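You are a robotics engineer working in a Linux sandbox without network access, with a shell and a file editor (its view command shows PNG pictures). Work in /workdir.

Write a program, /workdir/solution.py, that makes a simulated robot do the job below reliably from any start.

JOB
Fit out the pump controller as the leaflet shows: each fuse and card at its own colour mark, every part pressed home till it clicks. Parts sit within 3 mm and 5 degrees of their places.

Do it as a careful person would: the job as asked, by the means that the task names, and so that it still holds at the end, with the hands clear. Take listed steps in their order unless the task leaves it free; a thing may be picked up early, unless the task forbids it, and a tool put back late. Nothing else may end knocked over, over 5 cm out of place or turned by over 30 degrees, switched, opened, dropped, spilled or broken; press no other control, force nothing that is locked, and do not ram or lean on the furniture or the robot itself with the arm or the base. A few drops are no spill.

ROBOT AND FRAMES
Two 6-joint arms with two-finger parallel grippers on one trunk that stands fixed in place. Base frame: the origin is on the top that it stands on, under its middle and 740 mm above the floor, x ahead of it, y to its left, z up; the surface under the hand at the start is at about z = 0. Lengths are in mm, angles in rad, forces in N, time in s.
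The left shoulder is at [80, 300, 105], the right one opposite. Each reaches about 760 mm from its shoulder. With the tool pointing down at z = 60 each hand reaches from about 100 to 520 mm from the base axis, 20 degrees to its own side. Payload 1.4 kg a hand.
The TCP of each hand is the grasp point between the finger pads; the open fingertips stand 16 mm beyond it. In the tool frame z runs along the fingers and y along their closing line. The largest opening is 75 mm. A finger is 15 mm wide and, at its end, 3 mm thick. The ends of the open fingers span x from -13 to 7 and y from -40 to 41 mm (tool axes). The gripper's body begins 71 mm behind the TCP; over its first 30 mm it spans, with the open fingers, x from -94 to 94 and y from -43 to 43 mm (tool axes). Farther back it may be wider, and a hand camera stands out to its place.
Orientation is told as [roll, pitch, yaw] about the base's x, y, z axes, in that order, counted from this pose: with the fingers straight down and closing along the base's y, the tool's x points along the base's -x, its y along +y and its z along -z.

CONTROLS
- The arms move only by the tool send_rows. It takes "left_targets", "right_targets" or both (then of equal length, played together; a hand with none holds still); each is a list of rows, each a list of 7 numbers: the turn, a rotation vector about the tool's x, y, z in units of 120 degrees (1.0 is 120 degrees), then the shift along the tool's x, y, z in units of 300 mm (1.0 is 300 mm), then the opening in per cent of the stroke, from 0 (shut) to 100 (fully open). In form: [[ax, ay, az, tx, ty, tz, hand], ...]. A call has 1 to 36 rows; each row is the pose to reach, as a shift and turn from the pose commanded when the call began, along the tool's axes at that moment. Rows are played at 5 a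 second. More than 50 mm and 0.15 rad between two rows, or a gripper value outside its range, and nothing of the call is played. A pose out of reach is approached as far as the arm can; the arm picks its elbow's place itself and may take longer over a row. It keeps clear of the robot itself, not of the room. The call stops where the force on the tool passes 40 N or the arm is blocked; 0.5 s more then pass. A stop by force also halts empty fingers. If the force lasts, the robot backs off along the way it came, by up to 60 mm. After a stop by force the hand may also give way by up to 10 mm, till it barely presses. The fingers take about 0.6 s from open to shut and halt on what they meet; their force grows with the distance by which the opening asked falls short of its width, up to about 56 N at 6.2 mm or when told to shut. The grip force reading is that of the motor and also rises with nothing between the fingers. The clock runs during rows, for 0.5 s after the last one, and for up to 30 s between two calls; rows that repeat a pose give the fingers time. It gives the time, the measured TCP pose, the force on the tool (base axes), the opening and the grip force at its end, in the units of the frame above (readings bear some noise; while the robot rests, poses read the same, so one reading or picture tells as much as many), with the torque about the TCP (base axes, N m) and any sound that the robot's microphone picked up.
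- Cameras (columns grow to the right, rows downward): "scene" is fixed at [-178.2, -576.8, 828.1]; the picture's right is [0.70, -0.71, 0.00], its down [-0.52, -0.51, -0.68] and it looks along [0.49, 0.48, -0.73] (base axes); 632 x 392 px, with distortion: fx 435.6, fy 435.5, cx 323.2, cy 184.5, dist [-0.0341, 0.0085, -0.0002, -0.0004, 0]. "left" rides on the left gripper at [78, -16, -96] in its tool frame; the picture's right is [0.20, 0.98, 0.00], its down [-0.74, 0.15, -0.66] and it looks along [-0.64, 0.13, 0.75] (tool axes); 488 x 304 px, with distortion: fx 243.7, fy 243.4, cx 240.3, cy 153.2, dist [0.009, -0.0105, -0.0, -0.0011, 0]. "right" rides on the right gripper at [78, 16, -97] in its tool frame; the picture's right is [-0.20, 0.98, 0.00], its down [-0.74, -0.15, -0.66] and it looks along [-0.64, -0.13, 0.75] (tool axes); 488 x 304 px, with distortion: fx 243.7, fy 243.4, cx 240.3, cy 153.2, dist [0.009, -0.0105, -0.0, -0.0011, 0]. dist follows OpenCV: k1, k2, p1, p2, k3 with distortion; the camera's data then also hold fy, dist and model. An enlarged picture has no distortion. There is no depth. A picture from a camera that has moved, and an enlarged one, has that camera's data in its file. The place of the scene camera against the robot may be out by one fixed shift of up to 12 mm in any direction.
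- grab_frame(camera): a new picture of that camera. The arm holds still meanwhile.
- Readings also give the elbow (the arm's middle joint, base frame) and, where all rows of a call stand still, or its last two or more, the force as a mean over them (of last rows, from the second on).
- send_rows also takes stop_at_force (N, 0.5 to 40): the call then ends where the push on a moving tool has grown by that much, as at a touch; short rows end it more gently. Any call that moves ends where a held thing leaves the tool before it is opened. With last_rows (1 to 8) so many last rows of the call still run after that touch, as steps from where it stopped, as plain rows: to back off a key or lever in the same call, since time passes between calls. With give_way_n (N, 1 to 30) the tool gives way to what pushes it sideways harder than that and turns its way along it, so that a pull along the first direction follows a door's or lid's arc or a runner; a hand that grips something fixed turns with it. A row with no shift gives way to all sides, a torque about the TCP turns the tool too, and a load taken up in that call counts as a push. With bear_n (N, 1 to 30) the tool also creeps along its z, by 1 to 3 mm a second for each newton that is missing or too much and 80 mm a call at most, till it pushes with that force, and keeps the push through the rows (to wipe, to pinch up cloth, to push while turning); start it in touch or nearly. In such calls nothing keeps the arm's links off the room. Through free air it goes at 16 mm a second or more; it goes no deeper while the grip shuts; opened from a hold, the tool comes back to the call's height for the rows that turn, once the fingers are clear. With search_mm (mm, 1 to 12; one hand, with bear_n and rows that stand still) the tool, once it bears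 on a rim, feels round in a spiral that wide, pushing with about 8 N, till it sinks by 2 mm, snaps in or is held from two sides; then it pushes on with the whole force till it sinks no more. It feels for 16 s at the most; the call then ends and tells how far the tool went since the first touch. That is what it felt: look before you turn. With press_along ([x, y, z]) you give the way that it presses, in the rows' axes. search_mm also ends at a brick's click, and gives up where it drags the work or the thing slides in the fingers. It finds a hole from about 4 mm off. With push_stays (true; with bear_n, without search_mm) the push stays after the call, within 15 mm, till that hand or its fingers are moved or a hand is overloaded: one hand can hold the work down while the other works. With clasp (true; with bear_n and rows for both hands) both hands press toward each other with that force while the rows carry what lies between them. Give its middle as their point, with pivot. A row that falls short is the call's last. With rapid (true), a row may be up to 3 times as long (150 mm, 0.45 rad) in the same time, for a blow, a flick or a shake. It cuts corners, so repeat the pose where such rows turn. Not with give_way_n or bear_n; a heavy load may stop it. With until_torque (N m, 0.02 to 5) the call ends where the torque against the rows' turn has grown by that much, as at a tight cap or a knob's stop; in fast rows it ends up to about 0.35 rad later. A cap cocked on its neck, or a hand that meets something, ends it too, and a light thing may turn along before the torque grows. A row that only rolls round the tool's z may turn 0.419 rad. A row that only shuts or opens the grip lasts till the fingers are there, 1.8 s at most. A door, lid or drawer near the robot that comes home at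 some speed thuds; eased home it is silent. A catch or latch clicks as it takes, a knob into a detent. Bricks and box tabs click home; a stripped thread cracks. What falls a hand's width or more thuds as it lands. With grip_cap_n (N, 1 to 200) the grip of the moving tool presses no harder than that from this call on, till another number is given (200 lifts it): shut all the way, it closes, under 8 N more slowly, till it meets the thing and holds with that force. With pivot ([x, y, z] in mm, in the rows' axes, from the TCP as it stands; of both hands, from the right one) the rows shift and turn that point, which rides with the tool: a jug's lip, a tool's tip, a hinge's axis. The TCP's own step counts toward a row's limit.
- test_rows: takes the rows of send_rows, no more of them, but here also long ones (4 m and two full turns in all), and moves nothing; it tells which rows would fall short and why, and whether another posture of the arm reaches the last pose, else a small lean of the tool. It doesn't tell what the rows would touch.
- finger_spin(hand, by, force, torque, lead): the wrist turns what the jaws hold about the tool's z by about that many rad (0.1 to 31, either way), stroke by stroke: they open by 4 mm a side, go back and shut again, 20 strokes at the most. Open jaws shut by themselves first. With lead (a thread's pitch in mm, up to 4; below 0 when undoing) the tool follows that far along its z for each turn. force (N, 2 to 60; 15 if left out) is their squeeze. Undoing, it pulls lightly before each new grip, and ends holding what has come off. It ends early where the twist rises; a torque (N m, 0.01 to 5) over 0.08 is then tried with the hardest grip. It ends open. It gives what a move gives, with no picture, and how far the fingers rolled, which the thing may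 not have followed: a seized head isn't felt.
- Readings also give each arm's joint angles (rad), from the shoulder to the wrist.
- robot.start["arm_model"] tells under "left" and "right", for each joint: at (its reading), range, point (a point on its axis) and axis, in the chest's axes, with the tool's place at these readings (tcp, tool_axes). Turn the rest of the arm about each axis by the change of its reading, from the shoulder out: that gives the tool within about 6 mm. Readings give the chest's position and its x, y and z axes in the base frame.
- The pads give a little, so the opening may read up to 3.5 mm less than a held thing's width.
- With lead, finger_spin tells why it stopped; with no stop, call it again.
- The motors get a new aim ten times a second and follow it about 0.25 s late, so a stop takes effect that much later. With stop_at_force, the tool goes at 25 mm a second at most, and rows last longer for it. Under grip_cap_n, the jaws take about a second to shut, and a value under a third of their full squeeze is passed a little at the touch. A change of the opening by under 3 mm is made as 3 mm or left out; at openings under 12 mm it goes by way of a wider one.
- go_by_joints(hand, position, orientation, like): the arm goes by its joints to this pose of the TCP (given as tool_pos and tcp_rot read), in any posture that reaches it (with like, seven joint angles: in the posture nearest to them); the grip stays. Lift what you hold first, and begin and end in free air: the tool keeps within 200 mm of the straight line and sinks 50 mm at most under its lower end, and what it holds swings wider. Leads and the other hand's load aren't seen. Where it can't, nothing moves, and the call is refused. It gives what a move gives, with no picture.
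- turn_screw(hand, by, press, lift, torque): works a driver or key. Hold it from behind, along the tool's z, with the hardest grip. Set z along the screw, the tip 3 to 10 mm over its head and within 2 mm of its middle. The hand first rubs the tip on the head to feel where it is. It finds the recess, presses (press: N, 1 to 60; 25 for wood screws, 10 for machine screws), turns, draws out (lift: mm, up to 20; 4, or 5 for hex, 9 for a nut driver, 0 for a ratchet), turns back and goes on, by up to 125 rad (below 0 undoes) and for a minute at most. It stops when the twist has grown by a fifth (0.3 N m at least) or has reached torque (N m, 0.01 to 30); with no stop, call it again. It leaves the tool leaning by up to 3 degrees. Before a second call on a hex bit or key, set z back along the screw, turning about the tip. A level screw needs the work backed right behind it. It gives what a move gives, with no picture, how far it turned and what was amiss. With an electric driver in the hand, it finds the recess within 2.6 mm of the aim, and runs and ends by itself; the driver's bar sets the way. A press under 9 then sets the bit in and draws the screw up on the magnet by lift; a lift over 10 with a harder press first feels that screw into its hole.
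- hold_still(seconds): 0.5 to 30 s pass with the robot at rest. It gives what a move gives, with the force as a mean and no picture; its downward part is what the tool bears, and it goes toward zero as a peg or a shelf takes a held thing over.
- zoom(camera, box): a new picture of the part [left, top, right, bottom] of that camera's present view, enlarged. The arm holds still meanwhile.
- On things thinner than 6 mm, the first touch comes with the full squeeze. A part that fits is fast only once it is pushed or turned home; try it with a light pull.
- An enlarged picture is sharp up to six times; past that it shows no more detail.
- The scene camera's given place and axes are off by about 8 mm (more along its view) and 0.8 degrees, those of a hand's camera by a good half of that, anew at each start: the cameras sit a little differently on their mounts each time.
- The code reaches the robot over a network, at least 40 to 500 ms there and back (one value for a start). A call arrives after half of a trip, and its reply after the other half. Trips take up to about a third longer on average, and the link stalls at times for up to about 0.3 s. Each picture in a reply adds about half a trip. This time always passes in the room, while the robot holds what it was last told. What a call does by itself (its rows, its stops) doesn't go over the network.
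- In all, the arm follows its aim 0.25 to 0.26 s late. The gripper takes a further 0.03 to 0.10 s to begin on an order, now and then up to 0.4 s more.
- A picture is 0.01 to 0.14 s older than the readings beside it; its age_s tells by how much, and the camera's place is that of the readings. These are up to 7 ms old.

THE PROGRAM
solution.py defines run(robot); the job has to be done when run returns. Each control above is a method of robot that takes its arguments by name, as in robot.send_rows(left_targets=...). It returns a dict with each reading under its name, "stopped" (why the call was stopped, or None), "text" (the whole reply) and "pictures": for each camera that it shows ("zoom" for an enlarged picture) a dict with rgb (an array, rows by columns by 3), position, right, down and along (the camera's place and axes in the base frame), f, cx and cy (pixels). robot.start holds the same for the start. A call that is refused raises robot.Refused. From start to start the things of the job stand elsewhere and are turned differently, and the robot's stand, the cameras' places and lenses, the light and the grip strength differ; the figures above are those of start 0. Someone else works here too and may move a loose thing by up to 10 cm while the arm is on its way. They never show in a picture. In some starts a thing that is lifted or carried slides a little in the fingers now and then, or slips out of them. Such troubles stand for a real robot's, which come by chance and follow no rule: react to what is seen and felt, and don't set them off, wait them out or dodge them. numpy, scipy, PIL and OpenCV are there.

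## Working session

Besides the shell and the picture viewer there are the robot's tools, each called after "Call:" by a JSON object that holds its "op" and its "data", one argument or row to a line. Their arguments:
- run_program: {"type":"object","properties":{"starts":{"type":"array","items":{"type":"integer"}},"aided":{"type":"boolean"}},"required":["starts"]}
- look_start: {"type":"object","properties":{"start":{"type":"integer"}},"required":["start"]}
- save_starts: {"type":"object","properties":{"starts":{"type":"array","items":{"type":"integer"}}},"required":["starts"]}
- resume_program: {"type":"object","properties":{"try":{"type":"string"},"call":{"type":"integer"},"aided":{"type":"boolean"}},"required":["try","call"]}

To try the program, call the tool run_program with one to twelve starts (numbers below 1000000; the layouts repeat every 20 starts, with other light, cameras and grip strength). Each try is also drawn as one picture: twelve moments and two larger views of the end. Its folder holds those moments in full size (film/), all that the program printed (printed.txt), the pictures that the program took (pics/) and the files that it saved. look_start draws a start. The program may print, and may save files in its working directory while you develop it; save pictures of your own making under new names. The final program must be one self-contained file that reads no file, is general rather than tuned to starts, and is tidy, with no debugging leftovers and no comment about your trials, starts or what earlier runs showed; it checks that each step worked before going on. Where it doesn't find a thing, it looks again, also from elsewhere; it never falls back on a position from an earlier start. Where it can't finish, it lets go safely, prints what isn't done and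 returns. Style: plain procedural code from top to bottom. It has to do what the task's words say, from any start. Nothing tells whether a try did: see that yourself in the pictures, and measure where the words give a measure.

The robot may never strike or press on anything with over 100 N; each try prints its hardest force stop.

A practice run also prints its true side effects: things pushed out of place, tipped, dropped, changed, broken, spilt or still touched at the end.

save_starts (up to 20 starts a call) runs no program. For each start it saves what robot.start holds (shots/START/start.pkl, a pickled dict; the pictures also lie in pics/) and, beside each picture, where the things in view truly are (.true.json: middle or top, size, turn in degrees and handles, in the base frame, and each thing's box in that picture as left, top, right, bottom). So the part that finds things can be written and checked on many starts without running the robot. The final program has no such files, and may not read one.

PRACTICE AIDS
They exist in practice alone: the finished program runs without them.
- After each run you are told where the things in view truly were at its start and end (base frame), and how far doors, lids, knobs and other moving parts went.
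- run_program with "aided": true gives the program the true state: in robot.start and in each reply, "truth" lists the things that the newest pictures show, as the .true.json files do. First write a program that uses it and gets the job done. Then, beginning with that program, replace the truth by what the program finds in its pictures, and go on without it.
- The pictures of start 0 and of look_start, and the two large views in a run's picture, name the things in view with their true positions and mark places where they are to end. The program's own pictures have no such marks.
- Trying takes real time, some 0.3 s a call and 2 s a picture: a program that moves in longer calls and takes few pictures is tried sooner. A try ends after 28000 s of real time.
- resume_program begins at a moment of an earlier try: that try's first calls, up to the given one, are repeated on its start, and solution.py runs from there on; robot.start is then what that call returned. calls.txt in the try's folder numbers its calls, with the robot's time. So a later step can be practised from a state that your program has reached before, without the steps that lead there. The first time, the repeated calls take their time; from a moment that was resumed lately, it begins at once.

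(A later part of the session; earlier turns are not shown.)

View /workdir/v/s1.png

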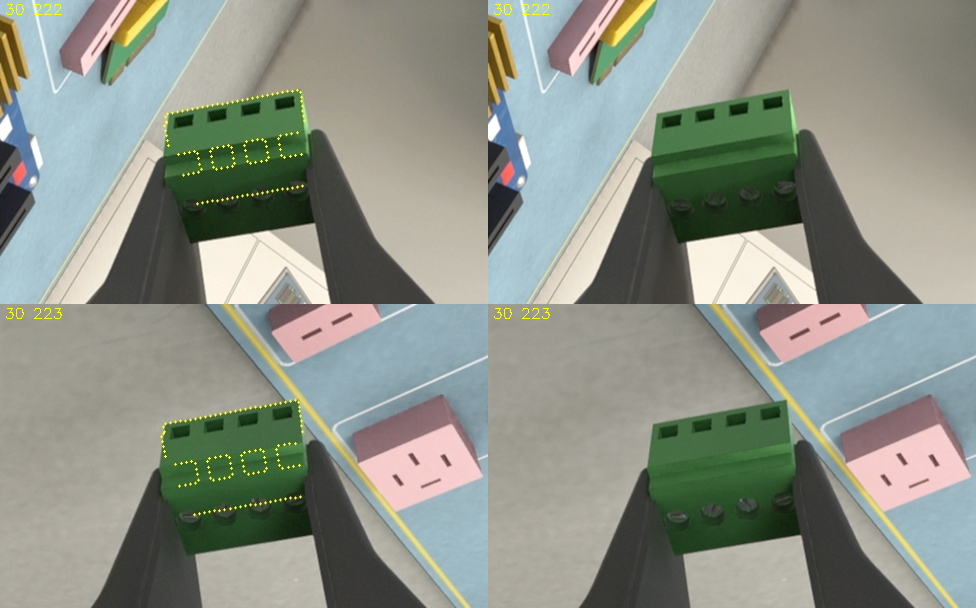

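```bash
cd /workdir; cat dev/hooks.py; cat dev/lib.py; cat src/d_parts.py; ls dev
```

```text
# ---- development hooks
import pickle, time, sys, os, traceback, resource
np.set_printoptions(precision=2, suppress=True, linewidth=200)
_LOG = dict(calls=0, t=0.0, file=None, pics=0, truth={}, wall=time.time())


def note(*items):
    if _LOG["file"] is None:
        _LOG["file"] = open("notes.txt", "w") if "/runs/" in os.getcwd() or os.environ.get("NOTEFILE") or not os.getcwd().startswith("/workdir/dev") else sys.stdout
    print("%4d %6.1f p%d" % (_LOG["calls"], _LOG["t"], _LOG["pics"]), *["%.2f" % x if isinstance(x, (float, np.floating)) else x for x in items], file=_LOG["file"], flush=True)


class Logged:
    def __init__(self, robot):
        self.robot, self.start, self.Refused = robot, robot.start, robot.Refused
        self.file = open("log.pk", "wb")
        pickle.dump(robot.start, self.file)

    def __getattr__(self, name):
        def call(**k):
            if _LOG["t"] > _LOG.get("limit", 4500):
                raise TimeoutError("dev limit")
            r = getattr(self.robot, name)(**k)
            _LOG["calls"] += 1
            _LOG["t"] = r.get("time_s", _LOG["t"])
            _LOG["pics"] += name == "zoom"
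            for t in r.get("truth", []):
                _LOG["truth"][t["name"], tuple(t["centre"])] = t
            pickle.dump((name, k, {a: b for a, b in r.items() if a != "pictures"}), self.file)
            self.file.flush()
            if r.get("stopped") and "stop_at_force" not in k:
                note("STOPPED", r["stopped"][:110])
            if r.get("heard"):
                note("HEARD", r["heard"])
            for key in r:
                if "leant" in key or "out of reach" in key:
                    note("WARN", key)
            return r
        return call


def keep(name, thing):
    pickle.dump(thing, open(name + ".pk", "wb"))


def slim(view):
    out = {k: v for k, v in view.items() if k in ("rgb", "f", "c", "camera", "up", "fixed", "riders")}
    out["gain"] = view["image"].mean((0, 1)) / (view["rgb"].mean((0, 1)) / 255)
    out["robot"] = [({k: m[k] for k in ("lo", "hi", "colour")}, T) for m, T in view["robot"]]
    out["n"] = _LOG["pics"]
    return out


def snap(tag, view, model, T):
    local = inverse(view["camera"]) @ T
    im = view["rgb"].copy()
    for u, v in outline(view, staged(dict(model, riders=view["riders"]), local, placed(view["things"], view["camera"])), 0, 5)["pixels"]:
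        cv2.circle(im, (int(u + .5), int(v + .5)), 1, (255, 255, 0), -1)
    os.makedirs("snaps", exist_ok=True)
    cv2.imwrite("snaps/%03d_%s.jpg" % (_LOG["pics"], tag), im[..., ::-1])
    with open("views.pk", "ab") as f:
        out = slim(view); out["rgb"] = cv2.imencode(".png", out["rgb"])[1]
        pickle.dump((tag, next(k for k in MODELS if MODELS[k] is model), T, out, [(next(k for k in MODELS if MODELS[k] is m), P) for m, P in view["things"] if "kind" in m]), f)


_run = run


def run(robot):
    try:
        _run(Logged(robot))
    except TimeoutError:
        note("time limit")
    except Exception:
        note(traceback.format_exc())
        print(traceback.format_exc()[-600:])
    note("cpu", time.process_time(), "wall", time.time() - _LOG["wall"], "MB", resource.getrusage(resource.RUSAGE_SELF).ru_maxrss / 1024)
import sys,glob,os
os.environ["OPENBLAS_NUM_THREADS"]="1"
sys.path.insert(0,'/workdir/dev')
from base import sheet
for f in sorted(glob.glob('/workdir/src/*.py')): exec(compile(open(f).read(),f,'exec'))
if 'run' not in dir(): run=None
exec(open('/workdir/dev/hooks.py').read())
def load(f): return pickle.load(open(f,'rb'))
def calls(run):
    f=open(f'/workdir/runs/{run}/log.pk','rb'); out=[]
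    try:
        while True: out.append(pickle.load(f))
    except (EOFError,pickle.UnpicklingError): return out
def fat(s,extra=[]):
    v=dict(s); v['image']=cv2.GaussianBlur(s['rgb'].astype(np.float32)/255,(0,0),0.7)*np.float32(s['gain'])
    v['robot']=[(dict(m,colour=m['colour']*0+HIDDEN,corners=m['lo'][:,None]+CORNERS*(m['hi']-m['lo'])[:,None]),T) for m,T in s['robot']]
    v['riders']=s.get('riders',[]); v['things']=[(KIT,np.eye(4))]+v['robot']+extra; background(v,v['things']); return v
def draw(view,things,S=1,others=[]):
    im=cv2.resize(view['rgb'],None,fx=S,fy=S,interpolation=cv2.INTER_CUBIC); sc=placed(list(things)+list(others),view['camera'])
    for i in range(len(things)):
        for u,v in outline(view,sc,i,2)['pixels']: cv2.circle(im,(int((u+.5)*S),int((v+.5)*S)),0,(255,255,0) if i%2==0 else (255,0,255))
    return im
def myname(n):
    for k in MODELS:
        if all(w in n for w in k.split()): return k
def crop(view,model,T,size=240,overlay=True,pad=1.15):
    loc=inverse(view['camera'])@T; c=apply(loc,model['middle']); u=project(view,c); r=np.linalg.norm(model['size'])/2*view['f']/np.linalg.norm(c)*pad
    k=size/(2*r); M=np.array([[k,0,size/2-k*u[0]],[0,k,size/2-k*u[1]]])
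    im=cv2.warpAffine(view['rgb'],M,(size,size),flags=cv2.INTER_CUBIC)
    im=np.uint8(255*np.clip(im/255*1.15,0,1)**0.8)
    if overlay:
        for p in outline(view,[(model,loc)],0,max(2,5/k))['pixels']:
            a=M@np.r_[p,1]; cv2.circle(im,(int(a[0]+.5),int(a[1]+.5)),0,(255,255,0))
    return im
def sweep_of(run,k=0,known=None):
    S,Ts,arms,stand=load(f'/workdir/runs/{run}/sweep{k}.pk')
    Ts=Ts if known is None else known
    for a in arms.values(): a['part']=None; a.setdefault('misses',0); a.setdefault('stand',stand)
    job=dict(arms=arms,stand=stand,chance=np.random.default_rng(1),parts=[dict(name=name, model=MODELS[name], T=T, place=None, home=False, tries=0, doubts=0, failures=[], leads=[], refuted=[]) for name,T in zip(ORDER,Ts)])
    return job,[fat(dict(s,rgb=cv2.imdecode(s['rgb'],1)),other_parts(job)) for s in S]
def sub(f,a,b,n=1):
    s=open('/workdir/src/'+f).read(); assert s.count(a)>=1,(f,a); open('/workdir/src/'+f,'w').write(s.replace(a,b,n))
def quiet(keep=lambda a:False):
    old=globals()['note']
    globals()['note']=lambda *a: old(*a) if keep(a) else None
def job_of(run):
    lay=load(f'/workdir/runs/{run}/lay2.pk'); S,Ts,arms,stand=load(f'/workdir/runs/{run}/sweep0.pk')
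    for a in arms.values(): a['part']=None; a.setdefault('misses',0); a.setdefault('stand',stand)
    job=dict(arms=arms,stand=stand,chance=np.random.default_rng(1),parts=[dict(name=name, model=MODELS[name], T=T, place=None, home=False, tries=0, doubts=0, failures=[], leads=[], refuted=[]) for name,T in zip(ORDER,lay)])
    for p in job['parts']:
        if p['T'] is not None: settle(p,p['T'],apply(p['T'],p['model']['middle'])+200*EZ)
    return job
def topview(job,c,span=60,size=240):
    cam=pose(DOWN@turn(np.pi/2*EZ)@np.eye(3),(c[0],c[1],5000)); v=dict(f=5000*size/2/span,c=np.full(2,size/2),rgb=np.zeros((size,size,3)),up=cam[2,:3])
    things=[(KIT,np.eye(4))]+[(LINK_MASKS[0],base_pose(a,a['state'])) for a in job['arms'].values()]+other_parts(job)
    hit=cast(v,placed(things,cam),pixel_grid(v,1)); return np.uint8(255*np.clip(shaded(v,hit)*(0.8+(5000-np.minimum(hit['depth'],5000))[:,None]/60),0,1)).reshape(size,size,3)[...,::-1].copy()
# ---------------------------------------------------------------- the parts, as boxes
# A part's frame has its origin where it meets the top of its socket, and the kit's axes once it is fitted.

CHIP = 0, -1.6, 22, 38


def pins(kind, colour, length, top=0):
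    return [block(colour, x, y, long_x - 0.65, long_y - 0.65, -length, top)[0] for x, y, long_x, long_y in HOLES[kind]]


def part_rows(kind, own):
    if kind == "fuse":
        return block(own, 0, 0, 4.3, 18.2, 0, 9.4) + block(own, 0, 0, 5.05, 19, 9.4, 11.9) + pins(kind, "metal", 7.1)
    if kind == "plug":
        rows = block("green", 0, 0, 6.35, 18.8, -7.9, 0) + block("green", -1.9, 0, 13.9, 20.3, 0, 12.5) + block("green", -1.2, 0, 12.5, 20.3, 12.5, 15)
        for y in np.arange(-1.5, 2) * 5.08:
            rows += paint("pit", -1.1, y, 3.2, 3.2, 15) + block("pit", -8.86, y, 0.03, 3.4, 4.8, 8.2)
        return rows
    if kind == "relay":
        rows = block("grey", 0, 0, 25.5, 25.5, 0, 3) + block("black", 0, 0, 25.3, 25.3, 3, 25.9) + pins(kind, "metal", 10.9)
        for x in (-4.65, 4.95):
            rows += paint("print", x, 3.7, 6.2, 9.6, 25.9) + paint("print", x, -5.75, 6.2, 5.7, 25.9)
        return rows + paint("orange", -10.9, 0, 2.2, 16.4, 25.9)
    if kind == "card":
        return block("card", 0, 0, 1.6, 64, 0, 26.9) + block(own, 0, 0, 10.9, 63.6, 26.9, 35.8) + pins(kind, "gold", 7.8)
    if kind == "converter":
        return (block("metal", 0, 0, 24.8, 31.8, 0.4, 12) + block("label", 0, 0, 22.9, 29.9, 12, 12.9)
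                + paint("blue", 0, 12.9, 21, 2.8, 12.9) + pins(kind, "gold", 7, 0.4))
    if kind == "wireless":
        return block("purple", 0, 0, 34, 25, 2, 3.7) + block("metal", -3.05, 0, 19.8, 14.8, 3.7, 8.9) + pins(kind, "gold", 7, 4.7)
    if kind == "processor":
        rows = block("card", 0, 0, 34, 55.8, 2, 3.7) + block("black", *CHIP, 3.7, 10.9) + block("metal", 0, 24.2, 7.2, 7.7, 3.7, 6.2)
        for _, y, long_x, long_y in HOLES["cooler"]:
            rows += paint("hole", 0, CHIP[1] + y, long_x, long_y, 10.9)
        return rows + paint("metal", *CHIP[:2], 17.2, 17.2, 10.9) + pins(kind, "gold", 7, 4.7)
    fins = [block("brass", 0, y, 21.9, 1.55, 2.85, 14.8)[0] for y in np.linspace(-18.25, 18.25, 9)]
    return block("brass", 0, 0, 21.9, 38, 0, 2.85) + fins + pins(kind, "black", 6)


def skin(model, step):
    """Points all over a model's boxes."""
    points = []
    for low, high in zip(model["lo"][model["hard"]], model["hi"][model["hard"]]):
        ticks = [np.linspace(a, b, int(np.ceil((b - a) / step)) + 1) if b - a > 1.3 else [(a + b) / 2] for a, b in zip(low, high)]
        grid = np.stack(np.meshgrid(*ticks), -1).reshape(-1, 3)
        points.append(grid[(np.minimum(grid - low, high - grid) < 0.7).any(1)])
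    return np.concatenate(points)


def part_model(name):
    """Twins are the turns that leave a part as it is; mistakes are those that a picture may confuse with it."""
    kind = name.split()[-1]
    model = solid(part_rows(kind, name.split()[0]))
    middle, half = model["middle"], pose(turn(np.pi * EZ))
    mistakes = {"relay": [pose(turn(k * np.pi / 2 * EZ)) for k in (1, 2, 3)], "fuse": [about(middle, np.pi * EY)],
                "cooler": [about(middle, np.pi * EY)], "plug": [about(middle, np.pi * axis) for axis in (EX, EZ)]}
    return dict(model, kind=kind, skin=skin(model, 5), twins=[np.eye(4), half][:1 + (kind in ("fuse", "cooler"))],
                mistakes=mistakes.get(kind, [about(middle, np.pi * EZ)]))


ORDER = (["wireless", "converter", "processor", "cooler"] + [colour + " fuse" for colour in FUSE_COLOURS]
         + ["plug"] * 4 + ["relay"] * 4 + [colour + " card" for colour in CARD_COLOURS])
MODELS = {name: part_model(name) for name in ORDER}
KIT = solid(kit_rows())
ON_BOARD = (np.abs(KIT["ends"][..., :2]) < BOARD_SIZE / 2).all((1, 2))
BOARD = dict(KIT, ends=KIT["ends"][ON_BOARD], owner=KIT["owner"][ON_BOARD])
GROUND = {key: KIT[key][KIT["hard"]] for key in ("lo", "hi")}


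def seats(name):
    """Where a part may be fitted; the cooler goes on the processor."""
    kind = MODELS[name]["kind"]
    if kind == "cooler":
        return [seats("processor")[0] @ shift(0, CHIP[1], 10.9)]
    places = [shift(top) for each, top, _ in SOCKETS if each == kind]
    marks = {"fuse": FUSE_COLOURS, "card": CARD_COLOURS}.get(kind)
    return [places[marks.index(name.split()[0])]] if marks else places
PP2.pkl
__pycache__
a.txt
arms.pkl
b.txt
base.py
bl.py
bl2.py
board.pkl
bundle.py
bundle2.py
cov.py
cov2.py
cv1.py
e1.py
e10.py
e11.py
e2.py
e3.py
e4.py
e5.py
e6.py
e7.py
e8.py
e9.py
ed.py
f.py
fake.py
fingfit.py
fitparts.py
found.pkl
groups.pkl
hooks.py
ins.py
jq.py
kin1.py
kit4.pkl
kitfit.pkl
kitfit.py
kitfit2.pkl
kitfit2.py
kitfit3.pkl
kitfit3.py
kitfit4.py
kreg.py
lay12.pk
lay2.pk
lay4.pk
lay8.pk
lib.py
loc0.pkl
loc0.py
loc1.pkl
loc1.py
m1.py
m2.py
m3.py
m4.py
m5.py
mat.pkl
model0.py
mounts.pkl
mv.py
n.sh
o.png
o12.png
o2.png
o4.png
o8.png
oor.py
ortho.py
own.pk
own.py
own2.py
own3.py
own4.py
own5.py
own6.py
ownp.pk
part.py
parts0.py
pu.py
pv.py
q.py
q1.py
rel.py
replay.py
rl.py
rl2.py
rp
run4.sh
s12.txt
s2.txt
sag.py
scams.pkl
sh.py
sim.py
sim12
sim2
sol015.py
src_bak1
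src_bak2
src_bak3
src_bak4
src_bak5
src_bak6
st.py
stations.pkl
sub.py
sum.py
t.py
t1.py
t2.py
t3.py
t4.py
th.py
tone0.py
tp.py
tr.py
truth4.pk
truths.py
ts.py
tsh.py
tw.py
vis.py
where.py
wig.py
x1.py
x2.py
x3.py
x4.py
x5.py
x6.py
x_push.py
```

```bash
cd /workdir; cat src/c_vision.py
```

```text
# ---------------------------------------------------------------- drawing the models into a view

CORNERS = np.array(list(itertools.product((0, 1), repeat=3)))
EDGES = np.array([(a, b) for a in range(8) for b in range(a) if np.abs(CORNERS[a] - CORNERS[b]).sum() == 1])


def solid(rows):
    lo = np.array([row[1] for row in rows], float)
    hi = np.array([row[2] for row in rows], float)
    corners = lo[:, None] + CORNERS * (hi - lo)[:, None]
    hard = (hi - lo).min(1) > 0.2
    ends = corners[:, EDGES].reshape(-1, 2, 3)
    owner = np.repeat(np.arange(len(rows)), 12)
    thin = (hi - lo).argmin(1)[owner]
    keep = hard[owner] | (np.tile(CORNERS[EDGES].min(1), (len(rows), 1))[np.arange(len(owner)), thin] == 1)
    return dict(lo=lo, hi=hi, corners=corners, hard=hard, ends=ends[keep], owner=owner[keep],
                colour=np.array([list(COLOURS).index(row[0]) for row in rows]),
                middle=(lo.min(0) + hi.max(0)) / 2, size=hi.max(0) - lo.min(0))


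def project(view, points):
    """Pixels of points that are given in the camera's frame."""
    return points[..., :2] * (view["f"] / np.maximum(points[..., 2:], 1.0)) + view["c"]


def cast(view, scene, pixels):
    """What each pixel's ray meets first. A scene is a list of (model, pose in the camera's frame)."""
    n = len(pixels)
    rays = np.c_[(pixels - view["c"]) / view["f"], np.ones(n)]
    hit = dict(depth=np.full(n, 1e5), thing=np.full(n, -1), box=np.zeros(n, int), colour=np.full(n, TABLE),
               normal=np.zeros((n, 3)), face=np.zeros(n, int))
    if n == 0:
        return hit
    first, last = pixels.min(0), pixels.max(0)
    for index, (model, T) in enumerate(scene):
        corners = apply(T, model["corners"])
        flat = project(view, corners)
        low, high = flat.min(1), flat.max(1)
        behind = corners[..., 2].min(1) < 1
        low[behind], high[behind] = -1e5, 1e5
        boxes = np.flatnonzero((corners[..., 2].max(1) > 1) & (low <= last).all(1) & (high >= first).all(1))
        if len(boxes) == 0:
            continue
        u, v = pixels[:, :1], pixels[:, 1:]
        ray, box = np.nonzero((u >= low[boxes, 0]) & (u <= high[boxes, 0]) & (v >= low[boxes, 1]) & (v <= high[boxes, 1]))
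        box = boxes[box]
        origin = -T[:3, :3].T @ T[:3, 3]
        slope = (1 / (rays @ T[:3, :3] + 1e-12))[ray]
        a, b = (model["lo"] - origin)[box] * slope, (model["hi"] - origin)[box] * slope
        enter, leave = np.minimum(a, b), np.maximum(a, b)
        depth = np.maximum(np.maximum(enter[:, 0], enter[:, 1]), enter[:, 2])
        out = np.minimum(np.minimum(leave[:, 0], leave[:, 1]), leave[:, 2])
        good = np.flatnonzero((depth < out) & (depth > 0) & (depth < hit["depth"][ray]))
        good = good[np.argsort(-depth[good])]
        r, axis = ray[good], enter[good].argmax(1)
        sign = -np.sign(slope[good, axis])
        hit["depth"][r], hit["thing"][r], hit["box"][r] = depth[good], index, box[good]
        hit["colour"][r], hit["face"][r] = model["colour"][box[good]], 2 * axis + (sign > 0)
        hit["normal"][r] = T[:3, :3].T[axis] * sign[:, None]
    return hit


def shaded(view, hit):
    """The colour that a ray's surface is expected to have."""
    up = np.where(hit["thing"] < 0, 1.0, hit["normal"] @ view["up"])
    return ALBEDO[hit["colour"]] * (0.62 + 0.38 * np.maximum(up, -0.3))[:, None]


def outline(view, scene, index, spacing):
    """Points on the visible edges of one thing, with the colours that are expected on either side."""
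    model, T = scene[index]
    ends = apply(T, model["ends"])
    a, b = ends[:, 0], ends[:, 1]
    height, width = view["rgb"].shape[:2]
    t0, t1 = np.zeros(len(a)), np.ones(len(a))
    for side in ((view["f"], 0, view["c"][0] - 3), (-view["f"], 0, width - 4 - view["c"][0]),
                 (0, view["f"], view["c"][1] - 3), (0, -view["f"], height - 4 - view["c"][1])):
        da, db = a @ side, b @ side
        cut = da / (da - db + 1e-9)
        t0 = np.where(da < 0, np.maximum(t0, np.where(db < 0, 2, cut)), t0)
        t1 = np.where(db < 0, np.minimum(t1, cut), t1)
    a, b = a + (b - a) * t0[:, None], a + (b - a) * t1[:, None]
    run = project(view, b) - project(view, a)
    length = np.where(t1 > t0, np.linalg.norm(run, axis=1), 0)
    count = np.where(length > 3, np.maximum(length // spacing, 1), 0).astype(int)
    edge = np.repeat(np.arange(len(a)), count)
    part = (np.arange(len(edge)) - (np.cumsum(count) - count)[edge] + 0.5) / count[edge]
    part = part * a[edge, 2] / (part * a[edge, 2] + (1 - part) * b[edge, 2])
    points = a[edge] + (b - a)[edge] * part[:, None]
    pixels, across = project(view, points), unit(run)[edge][:, ::-1] * (1, -1)
    hit = cast(view, scene, np.r_[pixels - across * 1.2, pixels + across * 1.2])
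    n = len(edge)
    own = ((hit["thing"] == index) & (hit["box"] == np.tile(model["owner"][edge], 2))).reshape(2, n)
    offset = (hit["depth"].reshape(2, n) - points[:, 2]) / (points[:, 2] / view["f"])
    colour, normal = hit["colour"].reshape(2, n), hit["normal"].reshape(2, n, 3)
    crease = (normal[0] * normal[1]).sum(1) < 0.9
    keep = (own & (np.abs(offset) < 6)).any(0) & (offset > -6).all(0) & ((colour[0] != colour[1]) | crease)
    keep &= (colour != HIDDEN).all(0)
    expected = np.diff(shaded(view, hit).reshape(2, n, 3), axis=0)[0] * ~FICKLE[colour].any(0)[:, None]
    return dict(points=apply(inverse(T), points[keep]), pixels=pixels[keep], across=across[keep], change=expected[keep])


def sample(image, pixels):
    flat = pixels.reshape(len(pixels), -1, 2).astype(np.float32)
    return cv2.remap(image, flat, None, cv2.INTER_LINEAR, borderMode=cv2.BORDER_REPLICATE).reshape(*pixels.shape[:-1], -1)


def match_edges(view, line, reach):
    """For each outline point: how far across it the picture shows the edge, and how clearly."""
    steps = np.arange(-reach - 2, reach + 3)
    along = line["across"][:, ::-1] * (1, -1)
    grid = (line["pixels"][:, None, None] + steps[:, None, None] * line["across"][:, None, None]
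            + np.array([-1.5, 0, 1.5])[:, None] * along[:, None, None])
    profile = sample(view["image"], grid).mean(2)
    change = (profile[:, 2:] - profile[:, :-2]) / (profile[:, 2:] + profile[:, :-2] + 0.5).mean(2, keepdims=True) ** 0.5
    size = np.linalg.norm(change, axis=2)
    expected = line["change"]
    sure = np.clip(np.linalg.norm(expected, axis=1) / 0.3 - 0.4, 0, 1)[:, None]
    agree = (unit(change) * unit(expected)[:, None]).sum(2)
    peak = (size[:, 1:-1] >= size[:, :-2]) & (size[:, 1:-1] > size[:, 2:])
    clear = (size / (size + 0.06) * (1 - sure * np.clip(0.8 - agree, 0, 1)))[:, 1:-1] * peak
    best = (clear * np.exp(-0.5 * (steps[2:-2] / (0.5 + reach)) ** 2)).argmax(1)
    rows = np.arange(len(best))
    left, mid, right = size[rows, best], size[rows, best + 1], size[rows, best + 2]
    fine = np.clip(0.5 * (right - left) / np.maximum(2 * mid - left - right, 1e-6), -0.5, 0.5)
    return steps[2:-2][best] + fine, clear[rows, best]


def edge_rows(view, T, line, pivot):
    """How the outline's points move across it as the thing turns about a pivot and shifts, in its own axes."""
    points = apply(T, line["points"])
    pull = np.c_[line["across"], -(line["across"] * points[:, :2]).sum(1) / points[:, 2]] * (view["f"] / points[:, 2:])
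    pull = pull @ T[:3, :3]
    return np.c_[np.cross(line["points"] - pivot, pull), pull]


def nudge(T, step, pivot):
    return T @ shift(step[3:]) @ about(pivot, step[:3])


def departure(anchor, T, pivot):
    moved = inverse(anchor) @ T
    return np.r_[turn_vector(moved), apply(moved, pivot) - pivot]


def robust_step(rows, offsets, weights, reach, prior, drift):
    """The step that best explains the matched edges, weighed against a prior information matrix."""
    step = np.zeros(6)
    for scale in (reach, reach / 2 + 0.2, reach / 3 + 0.3, reach / 4 + 0.3):
        w = weights / (1 + ((offsets - rows @ step) / scale) ** 2) ** 2
        info = rows.T @ (rows * w[:, None]) / (0.5 + reach / 4) ** 2
        step = np.linalg.solve(info + prior, rows.T @ (w * offsets) / (0.5 + reach / 4) ** 2 - prior @ drift)
    return step, info


def staged(model, T, others):
    """A scene with one thing first, then the fingers that ride with it, then the rest."""
    return [(model, T)] + [(rider, T @ place) for rider, place in model.get("riders", [])] + others


def fit_edges(shots, model, T, prior, reaches, pivot, anchor=None, spacing=7):
    """Refine a thing's pose. A shot is (view, camera pose, the other things in the camera's frame)."""
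    anchor = T if anchor is None else anchor
    support, info, count = 0.0, np.zeros((6, 6)), 0
    for reach in reaches:
        rows, offsets, weights = [], [], []
        for view, camera, others in shots:
            local = inverse(camera) @ T
            line = outline(view, staged(model, local, others), 0, spacing)
            if len(line["pixels"]):
                offset, clear = match_edges(view, line, reach)
                rows.append(edge_rows(view, local, line, pivot))
                offsets.append(offset)
                weights.append(clear ** 2)
        if not rows:
            return dict(T=T, support=0.0, info=np.zeros((6, 6)), count=0)
        rows, offsets, weights = np.concatenate(rows), np.concatenate(offsets), np.concatenate(weights)
        step, info = robust_step(rows, offsets, weights, reach, prior, departure(anchor, T, pivot))
        T = nudge(T, step, pivot)
        support, count = np.mean(np.sqrt(weights) * np.exp(-0.5 * ((offsets - rows @ step) / 1.2) ** 2)), len(offsets)
    return dict(T=T, support=support, info=info, count=count)


def pixel_grid(view, step):
    height, width = view["rgb"].shape[:2]
    rows, columns = np.mgrid[step / 2:height:step, step / 2:width:step]
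    return np.c_[columns.ravel(), rows.ravel()]


def tones(colours):
    """Two measures of hue and one of brightness, each in units of its usual scatter."""
    return np.log(colours + 0.04) @ np.array([[7, 0, -7], [-3.5, 7, -3.5], [0.7, 0.7, 0.7]], np.float32).T


def best_turn(view, scene, spread):
    """The turn of the camera, by up to spread degrees, that lays the scene's colours best on the picture."""
    pixels = pixel_grid(view, 13)
    hit = cast(view, scene, pixels)
    keep = hit["colour"] != HIDDEN
    rays, expected = np.c_[(pixels - view["c"]) / view["f"], np.ones(len(pixels))][keep], tones(shaded(view, hit))[keep]
    image = tones(cv2.GaussianBlur(view["image"], (0, 0), 2.0))
    size, best = np.array(image.shape[1::-1]), np.zeros(3)
    for span, count in ((spread, int(spread / 1.5) * 2 + 1), (1.0, 5)):
        turns = best + DEG * np.array(list(itertools.product(np.linspace(-span, span, count), repeat=3)))
        flat = project(view, rays @ Rotation.from_rotvec(turns).as_matrix().transpose(0, 2, 1) * 100)
        inside = ((flat > 0) & (flat < size - 1)).all(2)
        miss = sample(image, flat) - expected
        miss -= np.median(miss[:, ::3], axis=1)[:, None]
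        fit = np.exp(-0.5 * (miss ** 2).sum(2))
        best = turns[((fit * inside).sum(1) / (inside.sum(1) + 1)).argmax()]
    return pose(turn(-best))


# ---------------------------------------------------------------- colours

def tone_model(colour):
    """Middle and inverse scatter of a colour's tones under shade and sheen."""
    shade, scatter = (0.92, 0.22) if colour <= MAT else (0.68, 0.8 if FICKLE[colour] else 0.42)
    middle = tones(ALBEDO[colour] * shade)
    light = tones(ALBEDO[colour] * shade * np.exp(scatter)) - middle
    sheen = middle * (1, 1, 0) * (0.1 if colour <= MAT else 0.17)
    noise = np.array([0.3, 0.16, 0.1]) * (1 if colour <= MAT else 1.1 + 0.12 / ALBEDO[colour].mean())
    return middle, np.linalg.cholesky(np.linalg.inv(np.outer(light, light) + np.outer(sheen, sheen) + np.diag(noise ** 2)))


TONE_MIDDLE, TONE_SCALE = (np.array(column, np.float32) for column in zip(*map(tone_model, range(len(COLOURS)))))
TONE_HEIGHT = np.linalg.det(TONE_SCALE) / 15


def likelihood(tone, colour):
    miss = tone - TONE_MIDDLE[colour]
    miss = miss @ TONE_SCALE[colour] if np.ndim(colour) == 0 else np.einsum("...i,...ij->...j", miss, TONE_SCALE[colour])
    return TONE_HEIGHT[colour] * (1 + np.einsum("...i,...i->...", miss, miss) / 5) ** -4 + np.float32(2e-4)


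def odds(tone, known, colour):
    """How much better pixels fit a colour than what is known to be there; mirroring or printed faces may look like anything."""
    return np.clip(np.log(likelihood(tone, colour) / known), np.where(FICKLE[colour], -0.3, -3), 3)


def placed(things, camera):
    to_camera = inverse(camera)
    return [(model, to_camera @ T) for model, T in things]


def background(view, things, fingers=()):
    """On the halved picture: how well each pixel fits the known things, where bare ground has edges, and where a part could show."""
    height, width = (np.array(view["rgb"].shape[:2]) // 2)
    rows, columns = np.mgrid[:height, :width]
    pixels, camera = np.c_[columns.ravel(), rows.ravel()] * 2 + 0.5, view["camera"]
    scene = placed(things, camera)
    hits = [cast(view, scene, chunk) for chunk in np.array_split(pixels, 6)]
    colour = np.concatenate([hit["colour"] for hit in hits]).reshape(height, width)
    rays = np.c_[(pixels - view["c"]) / view["f"], np.ones(len(pixels))] @ camera[:3, :3].T
    foot = (camera[:3, 3] - rays * camera[2, 3] / np.minimum(rays[:, 2:], -1e-3)).reshape(height, width, 3)
    bench = (foot[..., :2] > BENCH[0]).all(2) & (foot[..., :2] < BENCH[1]).all(2)
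    small = cv2.resize(view["image"][:height * 2, :width * 2], (width, height), interpolation=cv2.INTER_AREA)
    plain = (colour <= MAT) & bench
    if plain.sum() > 200:
        gain = np.float32(np.median(ALBEDO[colour[plain]].sum(1) / (small[plain].sum(1) + 0.01)) * 0.95)
        view["image"], small = view["image"] * gain, small * gain
    tone = tones(small)
    known = np.full((height, width), 2e-4, np.float32)
    for index in np.unique(colour[colour != HIDDEN]):
        near = cv2.dilate(np.uint8(colour == index), np.ones((3, 3))) > 0
        known[near] = np.maximum(known[near], likelihood(tone[near], index))
    known += 0.02 * likelihood(tone, list(COLOURS).index("grey"))
    known[~bench] += 0.03
    near = cast(view, placed(fingers, camera), pixels)["thing"].reshape(height, width) >= 0
    known[near] += sum(likelihood(tone[near], list(COLOURS).index(name)) for name in ("black", "print")) / 2
    free = cv2.erode(np.uint8(colour != HIDDEN), np.ones((3, 3)))
    bare = sum(cv2.erode(np.uint8(colour == index), np.ones((5, 5))) for index in (TABLE, MAT))
    busy = np.clip(cv2.morphologyEx(tone[..., 2], cv2.MORPH_GRADIENT, np.ones((3, 3))) * 7 - 1.2, 0, 3) * bare
    view.update(tone=tone, known=known, busy=busy, open=free.astype(np.float32))
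```

```bash
cd /workdir; cat src/e_find.py; cat dev/rl2.py | head -50
```

```text
# ---------------------------------------------------------------- finding a part's pose in a picture

CELLS, MARGIN, SPINS = 24, 7, 24
COARSE = 2.0, 1.5, 1.0, 0.8, 0.5, 0.3
TEMPLATES = {}


def sphere(count):
    z = (np.arange(count) + 0.5) * 2 / count - 1
    angle = np.arange(count) * np.pi * (3 - 5 ** 0.5)
    return np.c_[np.sqrt(1 - z * z) * np.cos(angle), np.sqrt(1 - z * z) * np.sin(angle), z]


def facing(direction):
    """Axes whose z runs along a direction."""
    x = unit(np.cross(EY if abs(direction[1]) < 0.9 else EX, direction))
    return np.array([x, np.cross(direction, x), direction]).T


def pooled(image, factor):
    return cv2.resize(image, None, fx=1 / factor, fy=1 / factor, interpolation=cv2.INTER_AREA).reshape(
        image.shape[0] // factor, image.shape[1] // factor, -1)


def templates(name):
    """A part's colours and edge directions on a coarse grid, as seen from all round."""
    model = MODELS[name]
    colours = list(dict.fromkeys(model["colour"]))
    kind = name.split()[-1]
    if kind not in TEMPLATES:
        cell, fine = np.linalg.norm(model["size"]) / (CELLS - 1), CELLS * 2
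        view = dict(f=600 / cell, c=np.full(2, (fine - 1) / 2), rgb=np.zeros((fine, fine)), up=-EZ)
        pixels, turns, maps = pixel_grid(view, 1) - 0.5, [facing(d).T for d in sphere(220)], []
        for R in turns:
            scene = [(model, pose(R, 300 * EZ - R @ model["middle"]))]
            seen = cast(view, scene, pixels)["colour"].reshape(fine, fine, 1)
            line = outline(dict(view, f=view["f"] * 4, c=view["c"] * 4 + 1.5, rgb=np.zeros((fine * 4, fine * 4))), scene, 0, 3)
            edges = np.zeros((CELLS, CELLS, 4), np.float32)
            u, v = (line["pixels"] // 8).astype(int).T
            way = np.round(np.arctan2(line["across"][:, 1], line["across"][:, 0]) / (np.pi / 4)).astype(int) % 4
            np.add.at(edges, (v, u, way), 0.4)
            maps.append(np.dstack([pooled((seen == colours).astype(np.float32), 2), np.minimum(edges, 1)]).ravel())
        TEMPLATES[kind] = cell, np.array(turns), np.array(maps, np.float16)
    return colours, *TEMPLATES[kind]


def evidence(view, colours):
    """For each pixel of the halved picture: how much better these colours fit than what is known to be there."""
    return np.stack([odds(view["tone"], view["known"], colour) * view["open"] for colour in colours], -1).astype(np.float32)


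def rough_poses(view, name, place, count):
    """The poses near a place at which a part's templates fit best; half of them lie flat on a face."""
    colours, cell, turns, maps = templates(name)
    model, camera = MODELS[name], view["camera"]
    centre = apply(inverse(camera), place)
    distance, side = np.linalg.norm(centre), CELLS + 2 * MARGIN
    K = np.array([[view["f"], 0, view["c"][0]], [0, view["f"], view["c"][1]], [0, 0, 1]])
    step = cell / 3 / distance
    patch = np.array([[step, 0, -step * (side * 3 - 1) / 2], [0, step, -step * (side * 3 - 1) / 2], [0, 0, 1]])
    blur = max(0.3, 0.4 * step * view["f"])
    image = cv2.GaussianBlur(np.sqrt(view["image"] + 0.02), (0, 0), blur)
    votes = [cv2.GaussianBlur(layer, (0, 0), blur / 2) for layer in cv2.split(evidence(view, colours))]
    halve = np.array([[0.5, 0, -0.25], [0, 0.5, -0.25], [0, 0, 1]])
    maps, scores, shifts, frames = maps.astype(np.float32), [], [], []
    for spin in np.arange(SPINS) * 2 * np.pi / SPINS:
        axes = facing(centre / distance) @ turn(spin * EZ)

        def warped(layer, to_layer, border):
            return cv2.warpPerspective(layer, to_layer @ axes @ patch, (side * 3, side * 3),
                                       flags=cv2.WARP_INVERSE_MAP | cv2.INTER_LINEAR, borderMode=border)

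        small = warped(image, K, cv2.BORDER_REPLICATE)
        gx, gy = cv2.Sobel(small, -1, 1, 0) / 8, cv2.Sobel(small, -1, 0, 1) / 8
        along, skew, total = (gx * gx - gy * gy).sum(2), (2 * gx * gy).sum(2), (gx * gx + gy * gy).sum(2)
        edges = np.maximum(np.dstack([along, skew, -along, -skew]), 0) / (total + 0.02 ** 2)[..., None]
        edges = 2.5 * (pooled(cv2.dilate(edges, np.ones((3, 3))), 3) - 0.25)
        edges *= pooled(warped(view["open"], halve @ K, cv2.BORDER_CONSTANT), 3)
        features = np.dstack([pooled(warped(layer, halve @ K, cv2.BORDER_CONSTANT), 3) for layer in votes] + [edges])
        windows = np.lib.stride_tricks.sliding_window_view(features, (CELLS, CELLS, features.shape[2]))
        score = maps @ windows.reshape((2 * MARGIN + 1) ** 2, -1).T
        scores.append(score.max(1))
        shifts.append(score.argmax(1))
        frames.append(camera[:3, :3] @ axes)
    scores, shifts = np.ravel(scores), np.ravel(shifts)
    rotations = (np.array(frames)[:, None] @ turns).reshape(-1, 3, 3)
    flat = np.abs(rotations[:, 2]).max(1) > np.cos(13 * DEG)
    chosen, found = [], []
    for n in range(count):
        free = np.ones(len(scores), bool) if n % 2 else flat.copy()
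        for R in chosen:
            for twin in model["twins"]:
                free &= np.einsum("nij,ij->n", rotations, R @ twin[:3, :3]) < 1 + 2 * np.cos(25 * DEG)
        best = np.where(free, scores, -1e9).argmax()
        row, column = divmod(shifts[best], 2 * MARGIN + 1)
        ray = frames[best // len(turns)] @ ((column - MARGIN) * cell, (row - MARGIN) * cell, distance)
        chosen.append(rotations[best])
        found.append((scores[best] * cell ** 2, pose(rotations[best], camera[:3, 3] + ray - rotations[best] @ model["middle"])))
    return found


def information(angle, distance):
    return np.diag([1 / (angle * DEG) ** 2] * 3 + [1 / distance ** 2] * 3)


def shots_of(views, model, T):
    """The views as shots for fitting a part, each with the known boxes that lie near the part in the picture."""
    shots = []
    for view in views:
        centre = apply(inverse(view["camera"]) @ T, model["middle"])
        others = []
        for other, local in placed(view["things"], view["camera"]):
            middles = apply(local, (other["lo"] + other["hi"]) / 2)
            off = np.linalg.norm(np.cross(middles, unit(centre)), axis=1) - np.linalg.norm(other["hi"] - other["lo"], axis=1) / 2
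            keep = off < np.linalg.norm(model["size"]) / 2 + 15
            if keep.any():
                others.append(({key: other[key][keep] for key in ("lo", "hi", "corners", "colour")}, local))
        shots.append((view, view["camera"], others))
    return shots


def appraise(shots, model, T):
    """How well a pose explains the pictures: in all, and on average over its faces and its edges."""
    score, faces, edges = 0.0, [np.zeros(1)], [np.zeros(1)]
    for view, camera, others in shots:
        local = inverse(camera) @ T
        scene = staged(model, local, others)
        flat = project(view, apply(local, model["corners"].reshape(-1, 3))) / 2
        low, high = np.maximum(flat.min(0), 0).astype(int), np.minimum(flat.max(0) + 1, view["known"].shape[::-1]).astype(int)
        if (high <= low).any():
            continue
        stride = int(np.sqrt(np.prod(high - low) / 1500)) + 1
        rows, columns = (grid.ravel() for grid in np.mgrid[low[1]:high[1]:stride, low[0]:high[0]:stride])
        hit = cast(view, scene, np.c_[columns, rows] * 2 + 0.5)
        own = (hit["thing"] == 0) & (view["open"][rows, columns] > 0)
        rows, columns = rows[own], columns[own]
        faces.append(odds(view["tone"][rows, columns], view["known"][rows, columns], hit["colour"][own]))
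        scale = view["f"] / np.linalg.norm(apply(local, model["middle"]))
        line = outline(view, scene, 0, 2 + scale / 2)
        score += faces[-1].sum() * (2 * stride) ** 2
        if len(line["pixels"]):
            offset, clear = match_edges(view, line, 2 + int(scale / 3))
            edges.append(clear * np.exp(-0.5 * (offset / (0.8 + 0.15 * scale)) ** 2))
            score += (edges[-1] - 0.2).sum() * (2 + scale / 2) * (6 + 6 * scale)
    return dict(score=score, colour=np.concatenate(faces).mean(), support=np.concatenate(edges).mean())


def ground(points):
    """The height of the kit's top under points."""
    tops = GROUND
    inside = ((points[:, None, :2] > tops["lo"][:, :2]) & (points[:, None, :2] < tops["hi"][:, :2])).all(2)
    return (inside * tops["hi"][:, 2]).max(1)


def lowered(model, T, eye):
    """The pose slid along the line of sight till the part rests on the kit."""
    way = unit(apply(T, model["middle"]) - eye)
    for _ in range(2):
        points = apply(T, model["skin"])
        T = shift(way * np.clip(np.sort(points[:, 2] - ground(points))[2], -12, 40) / max(-way[2], 0.3)) @ T
    return T


def refine(views, model, T, reaches=(0.8, 0.5, 0.3)):
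    """A lying part's pose fitted to the edges that the views show within so many mm, with its worth in square mm."""
    shots = shots_of(views, model, T)
    scales = np.array([view["f"] / np.linalg.norm(apply(T, model["middle"]) - view["camera"][:3, 3]) for view in views])
    for stage in np.array_split(reaches, len(reaches) // 3):
        prior = information(8, 4)
        prior[3:, 3:] += np.outer(T[2, :3], T[2, :3]) / 2.0 ** 2
        fit = fit_edges(shots, model, T, prior, np.int32(2 + scales[0] * stage), model["middle"], spacing=3 + scales[0])
        T = fit["T"]
    fit.update(appraise(shots, model, T))
    return dict(fit, worth=fit["score"] / np.sum(scales ** 2) * plausibility(model, T))


def plausibility(model, T):
    """Parts mostly rest flat on the kit or stand in their holders, and seldom lie on their heads."""
    if any(kind == model["kind"] and max(np.divide(gap(T, shift(top)), (2.5, 5))) < 1 for kind, top, _ in HOLDERS):
        return 1.1
    points = apply(T, model["skin"])
    clearance = np.sort(points[:, 2] - ground(points))[2]
    return 1 - 0.12 * (T[2, 2] < -0.7) - 0.05 * (np.abs(T[2, :3]).max() < 0.94) - np.clip(0.03 * (abs(clearance) - 2), 0, 0.12)


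def ranked(model, fits):
    """The fits that differ from one another, the best first."""
    kept = []
    for fit in sorted(fits, key=lambda each: -each["worth"]):
        if all(gap(fit["T"] @ twin, other["T"])[1] > 20 for other in kept for twin in model["twins"]):
            kept.append(fit)
    return kept


def identify(views, name, place, count=6):
    """The best fitting poses of a part near a place, the best first."""
    model, eye = MODELS[name], views[0]["camera"][:3, 3]
    fits = [refine(views, model, lowered(model, T, eye), COARSE) for _, T in rough_poses(views[0], name, place, count)]
    fits += [refine(views, model, shift(top)) for kind, top, _ in HOLDERS if kind == model["kind"] and np.linalg.norm((place - top)[:2]) < 25]
    return ranked(model, fits)


def weigh(views, name, place, known):
    """A part's possible poses in the light of the newest view and of those before it, the best first."""
    model = MODELS[name]

    def judge(T):
        joint = refine(views[::-1], model, T, COARSE if len(views) > 1 else COARSE[3:])
        alone = [refine([view], model, joint["T"]) for view in views]
        means = {key: np.mean([fit[key] for fit in alone]) for key in ("worth", "colour", "support")}
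        return dict(joint, **means, newest=alone[-1])

    fits = ranked(model, [judge(T) for T in known + [fit["T"] for fit in identify(views[-1:], name, place)[:4]]])
    return ranked(model, fits + [judge(fits[0]["T"] @ twist) for twist in model["mistakes"]])


def edge_maps(view, blur):
    """For six directions: how clearly an edge runs across that direction within so many pixels."""
    image = cv2.GaussianBlur(np.sqrt(view["image"] + 0.02), (0, 0), 0.5 + blur / 5)
    gx, gy = cv2.Sobel(image, -1, 1, 0) / 8, cv2.Sobel(image, -1, 0, 1) / 8
    along, skew, total = (gx * gx - gy * gy).sum(2), (2 * gx * gy).sum(2), (gx * gx + gy * gy).sum(2)
    total += (0.03 / (1 + blur / 5)) ** 2
    maps = [np.maximum(along * math.cos(k * np.pi / 3) + skew * math.sin(k * np.pi / 3), 0) / total for k in range(6)]
    return np.array([cv2.GaussianBlur(cv2.dilate(layer, np.ones((int(blur / 2) * 2 + 1,) * 2)), (0, 0), blur / 2) for layer in maps])


def scan(shot, model, anchor, doubt, count):
    """Try many poses within the doubt round a pose; the few that lay the part's outline and colours best on the picture."""
    view, camera, others = shot
    local, middle, chance = inverse(camera) @ anchor, model["middle"], np.random.default_rng(0)
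    scale, prior = view["f"] / np.linalg.norm(apply(local, middle)), np.linalg.inv(doubt)
    colours = np.unique(model["colour"])
    votes, best = evidence(view, colours), np.zeros((1, 6))
    for tries, stride, blur in ((3000, 100, 1.1), (1500, 0.8, 0.7), (1500, 0.4, 0.45), (1000, 0.2, 0.3), (1000, 0.1, 0.2)):
        now = nudge(local, best[0], middle)
        line = outline(view, staged(model, now, others), 0, 2 + scale / 2)
        line = some(line, chance.permutation(len(line["points"]))[:160])
        pixels = project(view, apply(now, middle + chance.uniform(-0.5, 0.5, (120, 3)) * model["size"]))
        hit = cast(view, staged(model, now, others), pixels)
        own, n = hit["thing"] == 0, len(line["points"])
        if n < 5 or not own.any():
            break
        faces = apply(inverse(now), (np.c_[(pixels - view["c"]) / view["f"], np.ones(len(pixels))] * hit["depth"][:, None])[own])
        way = np.round(np.arctan2(line["across"][:, 1], line["across"][:, 0]) * 6 / np.pi).astype(int) % 6
        rows = edge_rows(view, now, line, middle) / (stride * scale)
        root = np.linalg.cholesky(np.linalg.inv(prior * (0.7 if stride > 1 else 2) + rows.T @ rows / n * 3))
        steps = np.r_[best, best[chance.integers(len(best), size=tries)] + chance.normal(size=(tries, 6)) @ root.T]
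        turns = np.float32(local[:3, :3] @ Rotation.from_rotvec(steps[:, :3]).as_matrix())
        seen = np.float32(np.r_[line["points"], faces] - middle) @ turns.transpose(0, 2, 1) + np.float32(apply(local, middle + steps[:, 3:]))[:, None]
        u, v = np.moveaxis(np.clip(project(view, seen) + 0.5, 0, np.array(votes.shape[1::-1]) * 2 - 1).astype(int), -1, 0)
        edges = (edge_maps(view, 1 + blur * scale)[way, v[:, :n], u[:, :n]] - 0.3) * view["open"][v[:, :n] // 2, u[:, :n] // 2]
        hues = votes[v[:, n:] // 2, u[:, n:] // 2, np.searchsorted(colours, hit["colour"][own])]
        score = edges.mean(1) + 0.1 * hues.mean(1) - 0.003 * (steps @ prior * steps).sum(1)
        best = steps[np.argsort(-score)[:40]]
    found = []
    for step in best:
        if len(found) < count and all((step - other) @ prior @ (step - other) > 0.25 for other in found):
            found.append(step)
    return [nudge(anchor, step, middle) for step in found]


def track(view, model, T, doubt):
    """A part's pose in a picture, given its last known pose and the doubt in that (a covariance in the part's axes)."""
    model = dict(model, riders=view["riders"])
    shots, prior, middle, fits = shots_of([view], model, T), np.linalg.inv(doubt), model["middle"], []
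    sight = middle - apply(inverse(T), view["camera"][:3, 3])
    reaches = [int(2 + view["f"] / np.linalg.norm(sight) * reach) for reach in (0.6, 0.5, 0.4, 0.3, 0.2, 0.2)]
    for guess in scan(shots[0], model, T, doubt, 3) + [T]:
        fit = fit_edges(shots, model, guess, prior * 2, reaches, middle, T, reaches[1])
        fits.append(dict(fit, **appraise(shots, model, fit["T"])))
    fit = max(fits, key=lambda each: each["score"])
    flaws = np.linalg.inv(information(20 / np.linalg.norm(model["size"]), 0.12))
    flaws[3:, 3:] += np.outer(sight, sight) * (0.22 / np.linalg.norm(model["size"])) ** 2
    trust = np.linalg.inv(4 * np.eye(6) + fit["info"] @ flaws)
    doubt = np.linalg.inv(prior + trust @ fit["info"])
    step = doubt @ trust @ (fit["info"] + 2 * prior) @ departure(T, fit["T"], middle)
    return dict(fit, seen=fit["T"], T=nudge(T, step, middle), doubt=doubt)
exec(open('rl.py').read().split("if __name__")[0])
snap=lambda *a:None
body=block("grey", 0, 0, 25.5, 25.5, 0, 3) + block("black", 0, 0, 25.3, 25.3, 3, 25.9) + pins("relay", "metal", 10.9)
st=paint("orange", -10.9, 0, 2.2, 16.4, 25.9)
def mk(rows): return dict(MODELS['relay'],**solid(rows))
two=paint("print",-4.65,0,6.2,17,25.9)+paint("print",4.95,0,6.2,17,25.9)
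V=dict(A=MODELS['relay'],C=mk(body+st+two),D=mk(body+st+[r for x in (-4.65,4.95) for r in paint("print",x,3.7,6.2,9.6,25.9)+paint("print",x,-5.75,6.2,5.7,25.9)]))
b=mk(body+st+two); k=b['colour'][b['owner']]!=list(COLOURS).index('print'); V['B']=dict(b,ends=b['ends'][k],owner=b['owner'][k])
rng=np.random.default_rng(0); out={k:[] for k in V}
for run in sys.argv[1:]:
    for tag,name,T,v,things in views(run,'relay'):
        loc=inverse(v['camera'])@T
        if tag=='study' or T[2,3]<33 or unit(loc[:3,3])@loc[:3,2]>-0.3: continue
        special=run[-2:]=='51' and v['n'] in (345,348,349,351,354)
        if not special and (run[-2:]=='51' or rng.random()>.3): continue
        view=opened(v,things); m=MODELS['relay']['middle']; starts=[nudge(T,rng.normal(0,1,6)*([3*DEG]*3+[1.5]*3),m) for _ in range(3)]
        line=''
        for k,model in V.items():
            F=[track(view,model,S,doubt_of(5,3)) for S in starts]; d=np.array([departure(T,f['seen'],m)/([DEG]*3+[1]*3) for f in F])
            sc=np.abs(d-np.median(d,0)).max(0); best=int(np.argmax([f['score'] for f in F]))
            out[k].append(np.r_[np.linalg.norm(sc[:3]),np.linalg.norm(sc[3:]),F[best]['support'],F[best]['colour'],np.linalg.norm(d[best,:3])])
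            line+=' | %s %.1f %.1f s%.2f d%.1f'%(k,*out[k][-1][[0,1,2,4]])
        if special: print(run[-2:],v['n'],line,flush=True)
for k in V: o=np.array(out[k]); print(k,len(o),'mean',o.mean(0),'p90',np.percentile(o,90,0))
```

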